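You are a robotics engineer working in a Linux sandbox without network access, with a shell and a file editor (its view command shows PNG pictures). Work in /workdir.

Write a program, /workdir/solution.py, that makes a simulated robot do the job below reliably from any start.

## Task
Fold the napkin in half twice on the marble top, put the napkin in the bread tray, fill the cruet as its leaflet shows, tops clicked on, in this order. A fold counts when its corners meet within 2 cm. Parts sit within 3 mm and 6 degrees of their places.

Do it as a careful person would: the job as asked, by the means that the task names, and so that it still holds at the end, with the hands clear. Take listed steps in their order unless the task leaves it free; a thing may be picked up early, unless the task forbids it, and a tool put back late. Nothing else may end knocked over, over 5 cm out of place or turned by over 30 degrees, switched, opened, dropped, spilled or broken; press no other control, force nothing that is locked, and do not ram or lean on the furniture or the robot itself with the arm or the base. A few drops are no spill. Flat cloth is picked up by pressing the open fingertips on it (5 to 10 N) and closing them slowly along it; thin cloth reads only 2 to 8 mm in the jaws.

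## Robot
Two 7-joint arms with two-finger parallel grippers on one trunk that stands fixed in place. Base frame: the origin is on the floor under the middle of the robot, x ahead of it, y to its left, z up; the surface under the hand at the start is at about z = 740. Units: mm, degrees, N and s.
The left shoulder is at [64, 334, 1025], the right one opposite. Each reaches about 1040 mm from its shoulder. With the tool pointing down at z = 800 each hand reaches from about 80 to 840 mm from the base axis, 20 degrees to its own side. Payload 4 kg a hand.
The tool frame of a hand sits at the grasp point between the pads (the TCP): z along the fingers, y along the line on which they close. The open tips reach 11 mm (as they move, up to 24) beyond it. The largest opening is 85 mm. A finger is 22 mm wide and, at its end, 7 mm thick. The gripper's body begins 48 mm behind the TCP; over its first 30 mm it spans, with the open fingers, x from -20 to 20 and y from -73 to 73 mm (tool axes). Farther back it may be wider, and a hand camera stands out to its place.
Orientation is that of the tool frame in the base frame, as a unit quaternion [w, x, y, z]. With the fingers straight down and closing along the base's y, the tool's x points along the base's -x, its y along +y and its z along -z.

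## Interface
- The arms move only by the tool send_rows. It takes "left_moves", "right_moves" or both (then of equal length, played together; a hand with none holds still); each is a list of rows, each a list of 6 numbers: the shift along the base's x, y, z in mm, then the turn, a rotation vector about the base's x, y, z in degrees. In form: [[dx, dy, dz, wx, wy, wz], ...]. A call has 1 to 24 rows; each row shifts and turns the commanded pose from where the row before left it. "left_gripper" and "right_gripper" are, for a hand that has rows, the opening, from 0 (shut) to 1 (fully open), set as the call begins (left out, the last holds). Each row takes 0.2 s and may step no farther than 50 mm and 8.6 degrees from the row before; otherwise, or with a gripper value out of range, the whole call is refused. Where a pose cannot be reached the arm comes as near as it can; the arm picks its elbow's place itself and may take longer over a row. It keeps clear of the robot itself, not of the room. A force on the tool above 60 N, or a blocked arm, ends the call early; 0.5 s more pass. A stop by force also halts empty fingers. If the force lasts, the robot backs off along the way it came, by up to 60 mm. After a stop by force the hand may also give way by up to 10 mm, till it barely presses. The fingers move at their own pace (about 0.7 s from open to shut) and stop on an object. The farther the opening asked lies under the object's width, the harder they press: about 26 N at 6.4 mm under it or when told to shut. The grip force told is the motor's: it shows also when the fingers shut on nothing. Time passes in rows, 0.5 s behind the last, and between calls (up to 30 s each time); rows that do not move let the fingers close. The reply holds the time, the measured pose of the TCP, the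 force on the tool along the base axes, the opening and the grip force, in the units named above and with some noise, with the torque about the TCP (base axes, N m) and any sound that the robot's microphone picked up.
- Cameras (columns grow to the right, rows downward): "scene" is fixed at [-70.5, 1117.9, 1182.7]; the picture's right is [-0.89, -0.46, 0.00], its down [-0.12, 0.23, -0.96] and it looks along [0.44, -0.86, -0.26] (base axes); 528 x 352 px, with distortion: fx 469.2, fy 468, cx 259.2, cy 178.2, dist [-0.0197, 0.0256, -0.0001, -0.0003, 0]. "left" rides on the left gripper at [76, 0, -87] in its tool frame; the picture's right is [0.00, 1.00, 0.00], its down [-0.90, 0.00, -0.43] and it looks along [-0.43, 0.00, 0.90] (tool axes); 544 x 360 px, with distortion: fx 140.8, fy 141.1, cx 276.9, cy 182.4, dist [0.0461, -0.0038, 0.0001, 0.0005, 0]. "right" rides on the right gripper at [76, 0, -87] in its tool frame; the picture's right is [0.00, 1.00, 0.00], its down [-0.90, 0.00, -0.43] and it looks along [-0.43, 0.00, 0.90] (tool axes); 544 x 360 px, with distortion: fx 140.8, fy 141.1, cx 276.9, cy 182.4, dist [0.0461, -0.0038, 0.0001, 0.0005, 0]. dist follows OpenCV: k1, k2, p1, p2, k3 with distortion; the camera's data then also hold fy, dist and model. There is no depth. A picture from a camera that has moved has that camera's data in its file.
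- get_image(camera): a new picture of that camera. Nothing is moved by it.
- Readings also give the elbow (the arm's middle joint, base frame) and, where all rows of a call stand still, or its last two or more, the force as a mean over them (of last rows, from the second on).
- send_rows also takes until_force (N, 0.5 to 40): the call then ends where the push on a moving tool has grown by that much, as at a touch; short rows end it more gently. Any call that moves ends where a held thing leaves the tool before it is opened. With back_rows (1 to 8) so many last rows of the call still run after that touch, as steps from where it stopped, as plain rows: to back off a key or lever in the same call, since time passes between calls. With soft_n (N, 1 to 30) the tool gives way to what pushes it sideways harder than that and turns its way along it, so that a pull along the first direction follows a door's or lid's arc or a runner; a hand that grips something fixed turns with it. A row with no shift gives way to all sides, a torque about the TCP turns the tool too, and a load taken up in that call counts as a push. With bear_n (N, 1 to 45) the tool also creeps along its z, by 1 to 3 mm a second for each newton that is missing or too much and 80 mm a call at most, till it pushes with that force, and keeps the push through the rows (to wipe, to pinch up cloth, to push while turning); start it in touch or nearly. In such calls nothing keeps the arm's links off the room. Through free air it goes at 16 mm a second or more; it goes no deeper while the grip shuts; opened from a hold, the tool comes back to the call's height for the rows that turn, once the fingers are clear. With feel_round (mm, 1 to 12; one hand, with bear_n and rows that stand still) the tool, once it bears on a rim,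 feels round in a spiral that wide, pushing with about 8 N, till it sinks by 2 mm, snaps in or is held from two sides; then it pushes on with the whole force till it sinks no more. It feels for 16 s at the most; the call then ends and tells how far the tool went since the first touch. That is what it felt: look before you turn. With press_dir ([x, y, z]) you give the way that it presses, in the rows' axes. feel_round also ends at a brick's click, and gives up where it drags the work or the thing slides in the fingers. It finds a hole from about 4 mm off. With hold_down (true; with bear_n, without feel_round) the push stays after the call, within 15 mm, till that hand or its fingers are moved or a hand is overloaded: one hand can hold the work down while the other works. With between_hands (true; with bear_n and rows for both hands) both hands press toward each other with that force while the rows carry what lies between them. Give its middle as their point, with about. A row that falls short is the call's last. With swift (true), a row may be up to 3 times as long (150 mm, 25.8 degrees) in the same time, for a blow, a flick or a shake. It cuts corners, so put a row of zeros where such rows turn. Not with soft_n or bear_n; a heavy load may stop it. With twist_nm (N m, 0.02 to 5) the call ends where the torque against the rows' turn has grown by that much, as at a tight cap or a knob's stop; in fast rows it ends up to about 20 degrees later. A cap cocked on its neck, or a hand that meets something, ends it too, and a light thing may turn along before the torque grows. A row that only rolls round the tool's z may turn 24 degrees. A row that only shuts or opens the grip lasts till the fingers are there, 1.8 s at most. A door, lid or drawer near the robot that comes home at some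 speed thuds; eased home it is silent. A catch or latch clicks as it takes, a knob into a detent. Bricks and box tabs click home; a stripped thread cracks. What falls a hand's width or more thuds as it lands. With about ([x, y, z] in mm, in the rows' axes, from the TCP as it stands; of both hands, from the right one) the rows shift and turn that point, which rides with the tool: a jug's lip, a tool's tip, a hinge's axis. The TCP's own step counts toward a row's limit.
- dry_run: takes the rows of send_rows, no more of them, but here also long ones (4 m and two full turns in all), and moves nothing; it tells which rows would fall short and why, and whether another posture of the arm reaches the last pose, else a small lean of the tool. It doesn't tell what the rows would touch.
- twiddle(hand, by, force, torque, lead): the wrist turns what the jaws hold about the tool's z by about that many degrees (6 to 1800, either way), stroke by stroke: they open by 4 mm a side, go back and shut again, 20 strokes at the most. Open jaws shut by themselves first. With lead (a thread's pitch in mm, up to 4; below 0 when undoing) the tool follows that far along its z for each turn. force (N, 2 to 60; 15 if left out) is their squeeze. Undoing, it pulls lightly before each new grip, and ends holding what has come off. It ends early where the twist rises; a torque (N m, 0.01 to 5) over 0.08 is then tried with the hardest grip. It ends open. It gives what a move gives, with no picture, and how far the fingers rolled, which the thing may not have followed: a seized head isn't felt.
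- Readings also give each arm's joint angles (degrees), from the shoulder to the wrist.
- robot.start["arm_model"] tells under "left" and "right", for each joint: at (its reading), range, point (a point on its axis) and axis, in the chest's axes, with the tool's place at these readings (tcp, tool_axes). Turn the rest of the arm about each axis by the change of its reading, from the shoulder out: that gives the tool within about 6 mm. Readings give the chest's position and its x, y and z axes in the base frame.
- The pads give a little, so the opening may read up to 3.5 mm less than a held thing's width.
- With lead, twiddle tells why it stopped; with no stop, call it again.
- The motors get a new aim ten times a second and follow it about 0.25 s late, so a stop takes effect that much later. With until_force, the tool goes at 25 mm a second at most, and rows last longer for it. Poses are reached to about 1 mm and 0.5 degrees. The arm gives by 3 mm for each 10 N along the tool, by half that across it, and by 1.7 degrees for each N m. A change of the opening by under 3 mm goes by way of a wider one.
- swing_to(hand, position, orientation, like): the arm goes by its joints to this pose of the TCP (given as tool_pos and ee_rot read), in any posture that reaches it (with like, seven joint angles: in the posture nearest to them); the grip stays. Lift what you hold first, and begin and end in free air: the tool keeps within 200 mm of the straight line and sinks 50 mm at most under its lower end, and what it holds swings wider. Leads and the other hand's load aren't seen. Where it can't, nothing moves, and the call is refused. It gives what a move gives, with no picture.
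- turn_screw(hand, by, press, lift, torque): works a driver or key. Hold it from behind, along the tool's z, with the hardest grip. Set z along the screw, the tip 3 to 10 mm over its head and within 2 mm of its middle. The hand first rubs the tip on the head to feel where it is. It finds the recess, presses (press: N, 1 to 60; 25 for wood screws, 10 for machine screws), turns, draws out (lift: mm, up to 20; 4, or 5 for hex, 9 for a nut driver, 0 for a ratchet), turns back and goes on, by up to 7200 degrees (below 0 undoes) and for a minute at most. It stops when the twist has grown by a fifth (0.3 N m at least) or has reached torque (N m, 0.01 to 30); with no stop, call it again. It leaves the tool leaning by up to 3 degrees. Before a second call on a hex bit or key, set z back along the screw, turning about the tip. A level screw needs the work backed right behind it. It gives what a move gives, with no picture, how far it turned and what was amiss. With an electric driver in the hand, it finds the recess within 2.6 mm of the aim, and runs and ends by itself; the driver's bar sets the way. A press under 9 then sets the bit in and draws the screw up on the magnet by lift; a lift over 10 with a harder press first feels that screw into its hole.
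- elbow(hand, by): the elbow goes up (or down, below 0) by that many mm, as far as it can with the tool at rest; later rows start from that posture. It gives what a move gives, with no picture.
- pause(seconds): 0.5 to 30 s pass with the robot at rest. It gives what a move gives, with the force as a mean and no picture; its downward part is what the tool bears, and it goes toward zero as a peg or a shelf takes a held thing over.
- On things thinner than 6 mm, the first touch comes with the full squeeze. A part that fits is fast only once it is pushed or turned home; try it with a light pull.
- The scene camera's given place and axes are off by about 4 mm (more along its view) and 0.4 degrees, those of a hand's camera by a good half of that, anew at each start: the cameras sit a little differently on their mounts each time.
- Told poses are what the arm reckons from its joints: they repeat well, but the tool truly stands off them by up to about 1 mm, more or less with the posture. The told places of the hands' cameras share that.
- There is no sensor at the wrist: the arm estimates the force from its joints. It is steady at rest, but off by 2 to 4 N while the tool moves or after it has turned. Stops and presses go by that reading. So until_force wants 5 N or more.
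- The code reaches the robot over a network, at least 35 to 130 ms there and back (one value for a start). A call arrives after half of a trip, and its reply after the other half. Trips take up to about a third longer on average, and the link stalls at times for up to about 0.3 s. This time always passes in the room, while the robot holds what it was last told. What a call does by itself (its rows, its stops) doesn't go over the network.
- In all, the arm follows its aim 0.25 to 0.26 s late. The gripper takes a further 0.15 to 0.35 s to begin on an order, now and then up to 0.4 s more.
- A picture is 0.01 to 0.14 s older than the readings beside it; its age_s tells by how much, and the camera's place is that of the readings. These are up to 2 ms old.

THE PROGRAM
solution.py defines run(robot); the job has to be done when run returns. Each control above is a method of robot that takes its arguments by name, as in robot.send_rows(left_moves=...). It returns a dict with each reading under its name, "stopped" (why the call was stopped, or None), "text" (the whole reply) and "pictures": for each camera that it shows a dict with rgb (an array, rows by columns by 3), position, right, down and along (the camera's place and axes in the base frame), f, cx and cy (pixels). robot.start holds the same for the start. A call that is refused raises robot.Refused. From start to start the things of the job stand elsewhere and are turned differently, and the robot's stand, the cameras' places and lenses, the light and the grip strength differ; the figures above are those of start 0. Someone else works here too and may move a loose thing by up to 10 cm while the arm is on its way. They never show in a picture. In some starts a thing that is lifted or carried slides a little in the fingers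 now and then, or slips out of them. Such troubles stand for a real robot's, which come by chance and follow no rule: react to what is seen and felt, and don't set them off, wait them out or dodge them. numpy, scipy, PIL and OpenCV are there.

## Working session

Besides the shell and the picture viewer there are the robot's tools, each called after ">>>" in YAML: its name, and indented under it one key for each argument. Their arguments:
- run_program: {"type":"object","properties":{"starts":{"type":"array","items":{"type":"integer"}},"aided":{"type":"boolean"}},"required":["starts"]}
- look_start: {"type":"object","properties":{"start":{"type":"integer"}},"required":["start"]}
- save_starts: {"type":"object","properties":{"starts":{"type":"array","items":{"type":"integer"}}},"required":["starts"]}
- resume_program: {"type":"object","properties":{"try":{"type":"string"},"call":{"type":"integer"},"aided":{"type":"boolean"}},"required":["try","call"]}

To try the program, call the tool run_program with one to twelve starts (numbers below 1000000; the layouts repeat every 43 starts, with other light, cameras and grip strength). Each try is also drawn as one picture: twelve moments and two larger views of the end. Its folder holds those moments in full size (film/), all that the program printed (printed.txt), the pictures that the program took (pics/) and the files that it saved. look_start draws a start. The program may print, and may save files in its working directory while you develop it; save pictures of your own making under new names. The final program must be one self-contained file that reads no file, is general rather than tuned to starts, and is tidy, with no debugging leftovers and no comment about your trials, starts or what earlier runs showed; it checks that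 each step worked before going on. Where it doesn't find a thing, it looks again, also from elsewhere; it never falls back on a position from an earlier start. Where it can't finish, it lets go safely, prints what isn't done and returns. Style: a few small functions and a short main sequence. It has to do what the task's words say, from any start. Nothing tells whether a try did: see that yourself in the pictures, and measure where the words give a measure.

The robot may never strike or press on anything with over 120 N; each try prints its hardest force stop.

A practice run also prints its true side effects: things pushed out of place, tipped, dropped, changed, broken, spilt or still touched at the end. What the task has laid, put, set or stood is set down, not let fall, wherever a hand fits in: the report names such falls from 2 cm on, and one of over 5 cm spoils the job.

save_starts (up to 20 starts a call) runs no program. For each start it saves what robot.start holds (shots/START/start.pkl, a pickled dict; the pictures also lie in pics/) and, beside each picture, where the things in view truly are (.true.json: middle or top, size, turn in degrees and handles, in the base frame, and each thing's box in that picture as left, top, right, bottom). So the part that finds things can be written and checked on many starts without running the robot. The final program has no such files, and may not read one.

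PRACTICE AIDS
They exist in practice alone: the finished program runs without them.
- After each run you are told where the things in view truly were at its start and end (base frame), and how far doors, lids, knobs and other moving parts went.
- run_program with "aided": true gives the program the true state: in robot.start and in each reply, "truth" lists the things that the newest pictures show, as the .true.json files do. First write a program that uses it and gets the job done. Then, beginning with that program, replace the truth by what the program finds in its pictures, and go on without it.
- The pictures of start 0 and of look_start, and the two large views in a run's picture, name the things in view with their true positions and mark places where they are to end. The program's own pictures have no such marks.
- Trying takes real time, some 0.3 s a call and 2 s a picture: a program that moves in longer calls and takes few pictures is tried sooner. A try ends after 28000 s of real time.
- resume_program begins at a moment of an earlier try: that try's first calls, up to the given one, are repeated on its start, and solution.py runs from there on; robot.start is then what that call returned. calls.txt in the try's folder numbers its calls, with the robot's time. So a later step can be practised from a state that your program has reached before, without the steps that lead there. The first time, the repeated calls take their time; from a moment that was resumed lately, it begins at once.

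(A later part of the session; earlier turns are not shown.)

```bash
cd /workdir && ls dev && wc -l dev/*.py && cat mk.py && cat dev/core.py
```

```text
base.py
cl.py
cl2.py
core.py
core5.py
dbg.py
e1.py
e10.py
e11.py
e12.py
e2.py
e3.py
e4.py
e5.py
e6.py
e7.py
e8.py
e9.py
job.py
job1.py
job2.py
job3.py
job4.py
job5.py
see.py
see0.py
see1.py
see5.py
x1.py
x2.py
x3.py
x4.py
x5.py
x6.py
x7.py
x8.py
    99 dev/base.py
    36 dev/cl.py
    35 dev/cl2.py
   163 dev/core.py
   153 dev/core5.py
    95 dev/dbg.py
    16 dev/e1.py
    27 dev/e10.py
     7 dev/e11.py
    10 dev/e12.py
    23 dev/e2.py
    27 dev/e3.py
    52 dev/e4.py
    25 dev/e5.py
    19 dev/e6.py
    22 dev/e7.py
    22 dev/e8.py
    11 dev/e9.py
   713 dev/job.py
   468 dev/job1.py
   471 dev/job2.py
   530 dev/job3.py
   622 dev/job4.py
   641 dev/job5.py
   265 dev/see.py
    23 dev/see0.py
   247 dev/see1.py
   248 dev/see5.py
    60 dev/x1.py
    17 dev/x2.py
    22 dev/x3.py
    16 dev/x4.py
     8 dev/x5.py
    17 dev/x6.py
    15 dev/x7.py
    42 dev/x8.py
  5267 total
import sys
open('solution.py','w').write('\n\n'.join(open('dev/'+f+'.py').read().rstrip('\n')+'\n' for f in sys.argv[1:]))
"""Fold the napkin twice, lay it in the bread tray, fill the cruet and click its tops on.

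Lengths are in mm and angles in degrees, in the base frame. A pose is (x, y, z, yaw, lean):
the tool points down, is turned by yaw and leans about the line on which its fingers close.
"""
from collections import namedtuple
from functools import lru_cache
from itertools import product

import cv2
import numpy as np
from scipy.optimize import least_squares
from scipy.spatial.transform import Rotation

TABLE, TRAVEL = 740.0, 935.0
UP = np.array([0.0, 0.0, 1.0])
BOTH = ("left", "right")
SHOULDER = {"left": np.array([64, 334, 1025]), "right": np.array([64, -334, 1025])}
HOME = {"left": (450, 300, 1000, -90, 0), "right": (450, -300, 1000, -90, 0)}
HOME_JOINTS = {"left": [4, 14, 0, 99, 0, 67, -94], "right": [4, 14, 0, 99, 0, 67, 86]}
ARM_FOLDED, ARM_REACH, HAND_LENGTH = 242, 722, 309


class GiveUp(Exception):
    """A step can't be done."""


# ---------------------------------------------------------------- motion

def heading(angle):
    """The level unit vector at this angle from the x axis."""
    return np.array([np.cos(np.radians(angle)), np.sin(np.radians(angle))])


def bearing(vector):
    return np.degrees(np.arctan2(vector[1], vector[0]))


def distance(a, b):
    """The level distance between points."""
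    return np.linalg.norm(np.asarray(a)[..., :2] - np.asarray(b)[..., :2], axis=-1)


def orientation(pose):
    return Rotation.from_euler("ZY", [pose[3], pose[4] + 180], degrees=True)


def tip_length(gap):
    """How far the fingertips reach beyond the TCP at this opening."""
    return 24 - 13 * (max(gap - 10, 0) / 75) ** 2


def to_wrist(hand, pose):
    """From the shoulder to the wrist."""
    return pose[:3] - orientation(pose).apply(HAND_LENGTH * UP) - SHOULDER[hand]


def spare_reach(hand, pose):
    """How far the wrist stays from the outer or the inner end of its reach."""
    span = np.linalg.norm(to_wrist(hand, pose))
    return min(ARM_REACH - span, span - ARM_FOLDED)


def within_reach(hand, pose):
    """The pose, drawn back along x as far as the arm needs."""
    pose = np.array(pose, float)
    while spare_reach(hand, pose) < 10 and pose[0] > 300:
        pose[0] -= 5
    return pose


class Rig:
    """The robot, with the pose that each hand was last told and its latest readings."""

    def __init__(self, robot):
        self.robot, self.state = robot, robot.start
        self.aim, self.turn = {}, {}
        self.camera_error = {hand: np.zeros(6) for hand in BOTH}
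        self.snaps = 0

    def call(self, control, **arguments):
        self.state = getattr(self.robot, control)(**arguments)
        self.snaps += any(line.startswith("heard") and "snap" in line for line in self.state["text"].splitlines())
        return self.state

    def position(self, hand):
        return np.array(self.state[hand + "_tool_pos"], float)

    def rotation(self, hand):
        return Rotation.from_quat(np.roll(self.state[hand + "_ee_rot"], -1))

    def gap(self, hand):
        return self.state[hand + "_finger_gap"]

    def sync(self, hand):
        """Take the measured pose as the aim, its yaw counted as the wrist's range has it."""
        self.turn[hand] = self.rotation(hand)
        axes = self.turn[hand].as_matrix()
        middle = bearing(self.position(hand) - SHOULDER[hand]) - 180
        yaw = (bearing(axes[:, 1]) - 90 - middle + 180) % 360 - 180 + middle
        self.aim[hand] = np.r_[self.position(hand), yaw, np.degrees(np.arcsin(axes[2, 0]))]

    def swing(self, hand, pose, joints):
        """Bring the arm to a pose by its joints, in the posture nearest to these."""
        self.call("swing_to", hand=hand, position=list(pose[:3]), like=list(joints),
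                  orientation=np.roll(orientation(pose).as_quat(), 1).tolist())
        self.sync(hand)

    def straighten(self, pose):
        """Swing the right arm to a pose, with its elbow up and its wrist unwound."""
        joints, side = np.array(self.state["right_joint angles"]), bearing(to_wrist("right", pose))
        joints[[0, 2, 4, 5, 6]] = side, 0, 0, abs(joints[5]), 180 + pose[3] - side
        self.swing("right", pose, joints)

    def unwind(self):
        """Straighten the right arm if its shoulder has crept round, as that takes the elbow to the wall."""
        joints = self.state["right_joint angles"]
        if abs(joints[0]) > 55 or joints[2] < -25:
            self.straighten(self.aim["right"])

    def follow(self, paths, gap=None, **options):
        """Take each hand through its poses, one a row. Returns why it stopped, or None."""
        for hand, poses in paths.items():
            rows = options[hand + "_moves"] = []
            for pose in poses:
                turn = (orientation(pose) * self.turn[hand].inv()).as_rotvec(degrees=True)
                rows.append(np.r_[pose[:3] - self.aim[hand][:3], turn].tolist())
                self.aim[hand], self.turn[hand] = np.array(pose, float), orientation(pose)
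            if gap is not None:
                options[hand + "_gripper"] = float(np.clip(gap / 85, 0, 1))
        stopped = self.call("send_rows", **options)["stopped"]
        for hand in paths:
            if stopped or np.any(abs(self.position(hand) - self.aim[hand][:3]) > [5, 5, 12]):
                self.sync(hand)
        return stopped

    def move(self, goals, step=40, rows=1, **options):
        """Take each hand straight to its goal; what a goal leaves out stays as it is."""
        for _ in range(5):
            ways = {hand: np.r_[goal, self.aim[hand][len(goal):]] - self.aim[hand] for hand, goal in goals.items()}
            count = max(rows, *(int(max(np.linalg.norm(way[:3]) / step, np.linalg.norm(way[3:]) / 7)) + 1
                                for way in ways.values()))
            share = np.arange(1, count + 1)[:24, None] / count
            stopped = self.follow({hand: self.aim[hand] + share * way for hand, way in ways.items()}, **options)
            if stopped or count <= 24:
                break
        return stopped

    def go(self, hand, goal, **options):
        return self.move({hand: goal}, **options)

    def shift(self, hands, by=(0, 0), rise=0, **options):
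        return self.move({hand: self.aim[hand][:3] + np.r_[by, rise] for hand in hands}, **options)

    def level(self, hands, z, **options):
        return self.move({hand: np.r_[self.aim[hand][:2], z] for hand in hands}, **options)

    def picture(self, hand):
        view = dict(self.robot.get_image(camera=hand)["pictures"][hand])
        view["axes"] = np.array([view["right"], view["down"], view["along"]], float)
        view["tool"], view["gap"] = (self.position(hand), self.rotation(hand)), self.gap(hand)
        return prepare(corrected(view, self.camera_error[hand]))
```

```bash
cd /workdir && cat dev/see.py
```

```text
# ---------------------------------------------------------------- pictures

def corrected(view, error):
    """The view with its camera shifted and turned by this error, given in the tool's axes."""
    shift, turn = view["tool"][1].apply(np.reshape(error, (2, 3)))
    return dict(view, position=view["position"] + shift,
                axes=Rotation.from_rotvec(turn, degrees=True).apply(view["axes"]))


def project(view, points):
    """Where these points lie in the picture, in pixels."""
    x, y, z = np.moveaxis((points - view["position"]) @ view["axes"].T, -1, 0)
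    x, y = x / np.maximum(z, 1), y / np.maximum(z, 1)
    k1, k2, p1, p2, k3 = view["dist"]
    r = np.minimum(x * x + y * y, 6)
    gain = 1 + r * (k1 + r * (k2 + r * k3))
    return np.stack([view["cx"] + view["f"] * (x * gain + 2 * p1 * x * y + p2 * (r + 2 * x * x)),
                     view["cy"] + view["fy"] * (y * gain + 2 * p2 * x * y + p1 * (r + 2 * y * y))], -1)


def hand_boxes(gap):
    """The hand as boxes in the tool frame, by their spans along x, y and z; the first five can hide things."""
    half, tip = gap / 2, tip_length(gap)
    boxes = [((-11, 11), (side * half, side * (half + 9)), (tip - 42, tip)) for side in (-1, 1)]
    boxes += [((-19, 19), (side * half, side * (half / 1.5 + 45)), (-90, tip - 40)) for side in (-1, 1)]
    return boxes + [((-20, 20), (-45, 45), (-90, -48)), ((-38, 38), (-38, 38), (-140, -85)),
                    ((-64, -36), (-29, 29), (-130, -80)), ((38, 98), (-16, 16), (-140, -80)),
                    ((-45, 75), (-45, 45), (-175, -140)), ((-45, 45), (-45, 45), (-360, -175))]


def box_points(box, step):
    sides = [np.linspace(a, b, int(abs(b - a) / step) + 2) for a, b in box]
    return np.stack(np.meshgrid(*sides), -1).reshape(-1, 3)


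def prepare(view):
    """Add a mask of what the hand leaves free, and tones: log brightness, redness and blueness, white being zero."""
    free = np.pad(np.ones(np.array(view["rgb"].shape[:2]) - 4, "f4"), 2)
    position, rotation = view["tool"]
    for box in hand_boxes(view["gap"])[:5]:
        outline = project(view, position + rotation.apply(box_points(box, 30)))
        cv2.fillConvexPoly(free, cv2.convexHull(outline.astype("i4")), 0)
    log = np.log(view["rgb"].astype("f4") + 6)
    tone = np.dstack([log.mean(-1), log[..., 0] - log[..., 1], log[..., 2] - log[..., 1]])
    white = (tone[..., 0] >= np.percentile(tone[..., 0], 60)) & (np.abs(tone[..., 1:]).max(-1) < 0.35)
    return dict(view, tone=tone - np.median(tone[white], axis=0), free=cv2.erode(free, np.ones((3, 3))))


def grid(centre, reach, z, step):
    """A level grid of points, indexed [x, y]."""
    sides = [c + step * np.arange(-int(r / step), int(r / step) + 1) for c, r in zip(centre, np.broadcast_to(reach, 2))]
    return np.stack(np.meshgrid(*sides, [z], indexing="ij"), -1)[:, :, 0]


def overlay(views, points, feature, *arguments):
    """A feature of the tones on a level grid, averaged over the views; near views count most."""
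    layers, weights = [], []
    for view in views:
        pixels = project(view, points).astype("f4")
        layers.append(feature(cv2.remap(view["tone"], pixels, None, cv2.INTER_CUBIC), *arguments))
        far = np.linalg.norm(points - view["position"], axis=-1) / 260
        weights.append(cv2.remap(view["free"], pixels, None, cv2.INTER_NEAREST) / (1 + far ** 6))
    return sum(layer * weight for layer, weight in zip(layers, weights)) / (sum(weights) + 1e-3)


def slope(layer, step):
    along_x, along_y = np.gradient(cv2.GaussianBlur(layer, (0, 0), 0.5 / step), step, axis=(0, 1))
    return along_x + 1j * along_y


def edges(tone, step):
    """The direction across each edge as a doubled angle; faint edges count less."""
    slopes = slope(tone * np.float32([1, 0.6, 0.6]), step)
    return (slopes ** 2).sum(-1) / ((abs(slopes) ** 2).sum(-1) + 0.06 ** 2)


def brightening(tone, step):
    """The direction in which the red channel gets brighter."""
    slopes = slope(tone @ np.float32([1, 2 / 3, -1 / 3]), step)
    return slopes / np.hypot(abs(slopes), 0.06)


def likeness(tone, hue):
    """How well the tones match a hue, from 0 to 1."""
    colour = tone[..., 1] + 1j * tone[..., 2]
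    vivid = np.clip(abs(colour) / 0.12 - 0.8, 0, 1)
    if hue is GREY:
        return 1 - vivid
    return vivid * np.exp(-(np.angle(colour * np.exp(-1j * np.radians(hue)), deg=True) / 18) ** 4)


def correlate(layer, kernel):
    """The mean agreement of a layer with a kernel laid on each of its cells."""
    kernel = kernel / abs(kernel).sum()
    return sum(cv2.filter2D(part(layer).astype("f4"), -1, part(kernel).astype("f4"), borderType=cv2.BORDER_CONSTANT)
               for part in (np.real, np.imag))


def cells(reach, step):
    """The cells of a kernel, as complex numbers."""
    return grid((0, 0), reach, 0, step) @ [1, 1j, 0]


def ring(at, radius, blur, winding):
    return np.exp(-((abs(at) - radius) / blur) ** 2 + 1j * winding * np.angle(at))


def best_cell(points, scores):
    return points[np.unravel_index(np.argmax(scores), scores.shape)][:2], float(scores.max())


def calibrate(views, sightings, known=None):
    """A camera's error: the one with which landmarks sighted in these views agree, or lie at their known places."""
    def misses(error):
        spots = []
        for view, points in zip(views, sightings):
            true = corrected(view, error)
            rays = (points - view["position"]) @ view["axes"].T @ true["axes"]
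            spots.append(true["position"][:2] + rays[:, :2] * (points[:, 2:] - true["position"][2]) / rays[:, 2:])
        spots = np.ma.masked_invalid(spots)
        apart = (spots - spots.mean(0)) / 0.3 if known is None else spots - known
        return np.r_[apart.filled(0).ravel(), error / [2.5, 2.5, 4, 0.25, 0.25, 0.25]]
    return least_squares(misses, np.zeros(6), loss="soft_l1", f_scale=2).x


# ---------------------------------------------------------------- finding things

RED, BROWN, ORANGE, YELLOW, GREEN, GREY = -8, -35, -50, -77, -107, None
WALL_TO_EDGE, LEAFLET_FOOT = 957, 460
STAND_SIDE, STAND_TOP, WELL_FLOOR, TRAY_SIDE, TRAY_TOP = 132, 762, 746, 198, 775

# Height and radius are those of the ring that shows a part from above. Grip is the height of the fingertips on it,
# seat that of its foot over the floor of its well.
Part = namedtuple("Part", "name hue well width height radius grip seat")
VESSELS = [Part("cheese pot", YELLOW, 0, 40, 54, 14, 20, 0), Part("chilli pot", RED, 1, 40, 54, 14, 20, 0),
           Part("salt shaker", GREY, 2, 40, 70, 14, 30, 0), Part("oil bottle", GREEN, 3, 40, 102, 5.2, 40, 0)]
TOPS = [Part("cheese pot lid", YELLOW, 0, 41, 13, 20, 1.5, 46), Part("chilli pot lid", RED, 1, 41, 13, 20, 1.5, 46),
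        Part("shaker top", GREY, 2, 41, 15.3, 19, 1.5, 62), Part("bottle cap", GREEN, 3, 24, 16, 11.7, 1.5, 90)]
WELL = Part("well", BROWN, None, 42, 14.7, 21, None, 0)
WELLS = np.array([-33 - 33j, -33 + 33j, 33 - 33j, 33 + 33j])  # about the stand's middle, as on the leaflet
BODY = 70  # the greatest length of a vessel without its neck
SURE = 0.22


def find_marble(view):
    """The x of the marble's front edge, and the y of the wall, reckoned from its left edge, where the wood begins."""
    points = grid((350, 150), (250, 250), TABLE, 2.5)
    brightness = overlay([view], points, lambda tone: tone[..., 0])
    front = points[2 + np.argmax(np.median(brightness[4:] - brightness[:-4], axis=1)), 0, 0]
    points = grid((front + 280, 400), (260, 140), TABLE, 2.5)
    warmth = overlay([view], points, lambda tone: tone[..., 1] - tone[..., 2])
    return front, points[0, 2 + np.argmax(np.median(warmth[:, 4:] - warmth[:, :-4], axis=0)), 1] - WALL_TO_EDGE


def find_box(views, centre, reach, z, sides, hue, wells=()):
    """The middle, score and turn of a coloured square or oblong with round wells."""
    length, width = np.broadcast_to(sides, 2)
    points = grid(centre, np.add(reach, length * 0.7), z, 2)
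    lines, colour, found = overlay(views, points, edges, 2), overlay(views, points, likeness, hue), []
    for turn in range(0, 90 if length == width else 180, 2):
        spin = complex(*heading(turn))
        at = cells(length * 0.75, 2) / spin
        beyond, beside = abs(at.real) - length / 2, abs(at.imag) - width / 2
        out = np.maximum(beyond, beside)
        outline, face = np.exp(-(out / 2.5) ** 2) * np.sign(beyond - beside) + 0j, out < 0
        for well in wells:
            outline += ring(at - well, WELL.radius, 2.5, 2)
            face &= abs(at - well) > WELL.radius
        scores = np.maximum(correlate(lines, outline * spin ** 2), 0) * correlate(colour, 1.0 * face)
        found.append((*best_cell(points, scores), turn))
    return max(found, key=lambda box: box[1])


def find_wells(views, centre, reach):
    """The middles of the stand's wells at their floors, told apart by their colours, or None."""
    middle, score, turn = find_box(views, centre, reach, STAND_TOP, STAND_SIDE, BROWN, WELLS)
    ways = [WELLS * complex(*heading(turn + quarter)) + complex(*middle) for quarter in range(0, 360, 90)]
    ways = [np.c_[wells.real, wells.imag, [WELL_FLOOR] * 4] for wells in ways]

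    def agreement(wells):
        return sum(overlay(views, grid(well, 8, WELL_FLOOR, 2), likeness, vessel.hue).mean()
                   for vessel, well in zip(VESSELS, wells))
    return max(ways, key=agreement) if score > SURE / 2 else None


def match(views, part, foot, reach, step):
    """A grid round a foot point, and how well the part's top shows over each of its cells."""
    points = grid(foot, np.add(reach, 30), foot[2] + part.height, step)
    at, blur = cells(28, step), 0.8 + step / 2
    kernel = ring(at, part.radius, blur, 2)
    if part in TOPS and len(views) == 1:  # on the camera's side the outline is that of the foot
        to_camera = views[0]["position"] - foot
        aside, sunk = complex(*to_camera[:2]), part.height / to_camera[2]
        below = ring(at - aside * sunk, part.width / 2 * (1 - sunk), blur, 2)
        kernel = kernel + below * ((at * aside.conjugate()).real > 0)
    scores = correlate(overlay(views, points, edges, step), kernel)
    if part in VESSELS:  # from the shade inside the mouth it gets brighter on the lip, and darker beyond
        kernel = ring(at, part.radius, blur, 1) - 0.6 * (part.radius > 10) * ring(at, part.radius + 3.4, blur, 1)
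        scores = 0.35 * scores + 0.65 * correlate(overlay(views, points, brightening, step), kernel)
    if part is not WELL:
        colour = correlate(overlay(views, points, likeness, part.hue), 1.0 * (abs(at) < max(part.radius, 9)))
        scores *= np.clip(1.5 * colour, 0, 1)
    inner = (slice(int(30 / step), -int(30 / step)),) * 2
    return points[inner], scores[inner]


def rim(part, foot):
    """Points round the foot of a part."""
    return np.c_[heading(np.arange(0, 360, 30)).T * (part.width / 2 - 2), np.zeros(12)] + foot


def blot_out(view, part, foot):
    """The view without a part that is known, so that it isn't taken for another."""
    outline = project(view, np.r_[rim(part, foot), rim(part, foot + part.height * UP)])
    return dict(view, free=cv2.fillConvexPoly(view["free"].copy(), cv2.convexHull(outline.astype("i4")), 0))


def pinpoint(view, part, foot, reach=8):
    """The exact foot point of a part that stands about here, or None."""
    points, scores = match([view], part, foot, reach, 0.4)
    weights = np.maximum(scores - 0.93 * scores.max(), 0)
    return np.r_[np.average(points[..., :2], (0, 1), weights), foot[2]] if scores.max() > SURE else None


def find_lying(views, part, centre, reach):
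    """The middle of a vessel that lies on its side, or None, and the heading of its axis."""
    z = TABLE + part.width / 2
    spot, score, axis = find_box(views, centre, reach, z, (min(part.height, BODY), part.width), part.hue)
    return np.r_[spot, z] if score > SURE / 2 else None, axis


def shows_mouth(view, part, mouth, angle):
    """Whether the mouth of a lying vessel shows about here, facing this way."""
    upright = Rotation.from_rotvec(np.r_[heading(angle - 90), 0] * np.pi / 2)
    turned = dict(view, position=upright.apply(view["position"] - mouth), axes=upright.apply(view["axes"]))
    return pinpoint(turned, part, -part.height * UP) is not None


def find_cloth(views, z=TABLE + 2):
    """The level cells that the napkin covers."""
    points = grid((580, 110), (380, 420), z, 1.5)
    blue = overlay(views, points, lambda tone: tone[..., 2] - tone[..., 1]) > 0.42
    _, labels, sizes, _ = cv2.connectedComponentsWithStats(cv2.morphologyEx(
        blue.astype("u1"), cv2.MORPH_OPEN, np.ones((3, 3))))
    areas = np.r_[1000, sizes[1:, cv2.CC_STAT_AREA]]
    return points[(labels == np.argmax(areas)) & (labels > 0)][:, :2]


def corner(cloth, angle):
    """Where the edges that face this way and a quarter turn further meet."""
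    if not len(cloth):
        raise GiveUp("the napkin is not in sight")
    sides = np.array([heading(angle), heading(angle + 90)])
    near = distance(cloth, cloth[np.argmax(cloth @ sides.sum(0))]) < 45
    return (cloth[near] @ sides.T).max(0) @ sides


def outline(cloth, angle=0):
    """The napkin's corners (far left, near left, near right, far right) and its turn, which is near this angle."""
    turn = cv2.minAreaRect(cloth.astype("f4"))[2]
    turn = angle + (turn - angle + 45) % 90 - 45
    corners = np.array([corner(cloth, turn + quarter) for quarter in range(0, 360, 90)])
    ahead, left = [1, -1, -1, 1] @ corners, [1, 1, -1, -1] @ corners
    return corners, bearing(ahead + [left[1], -left[0]])
```

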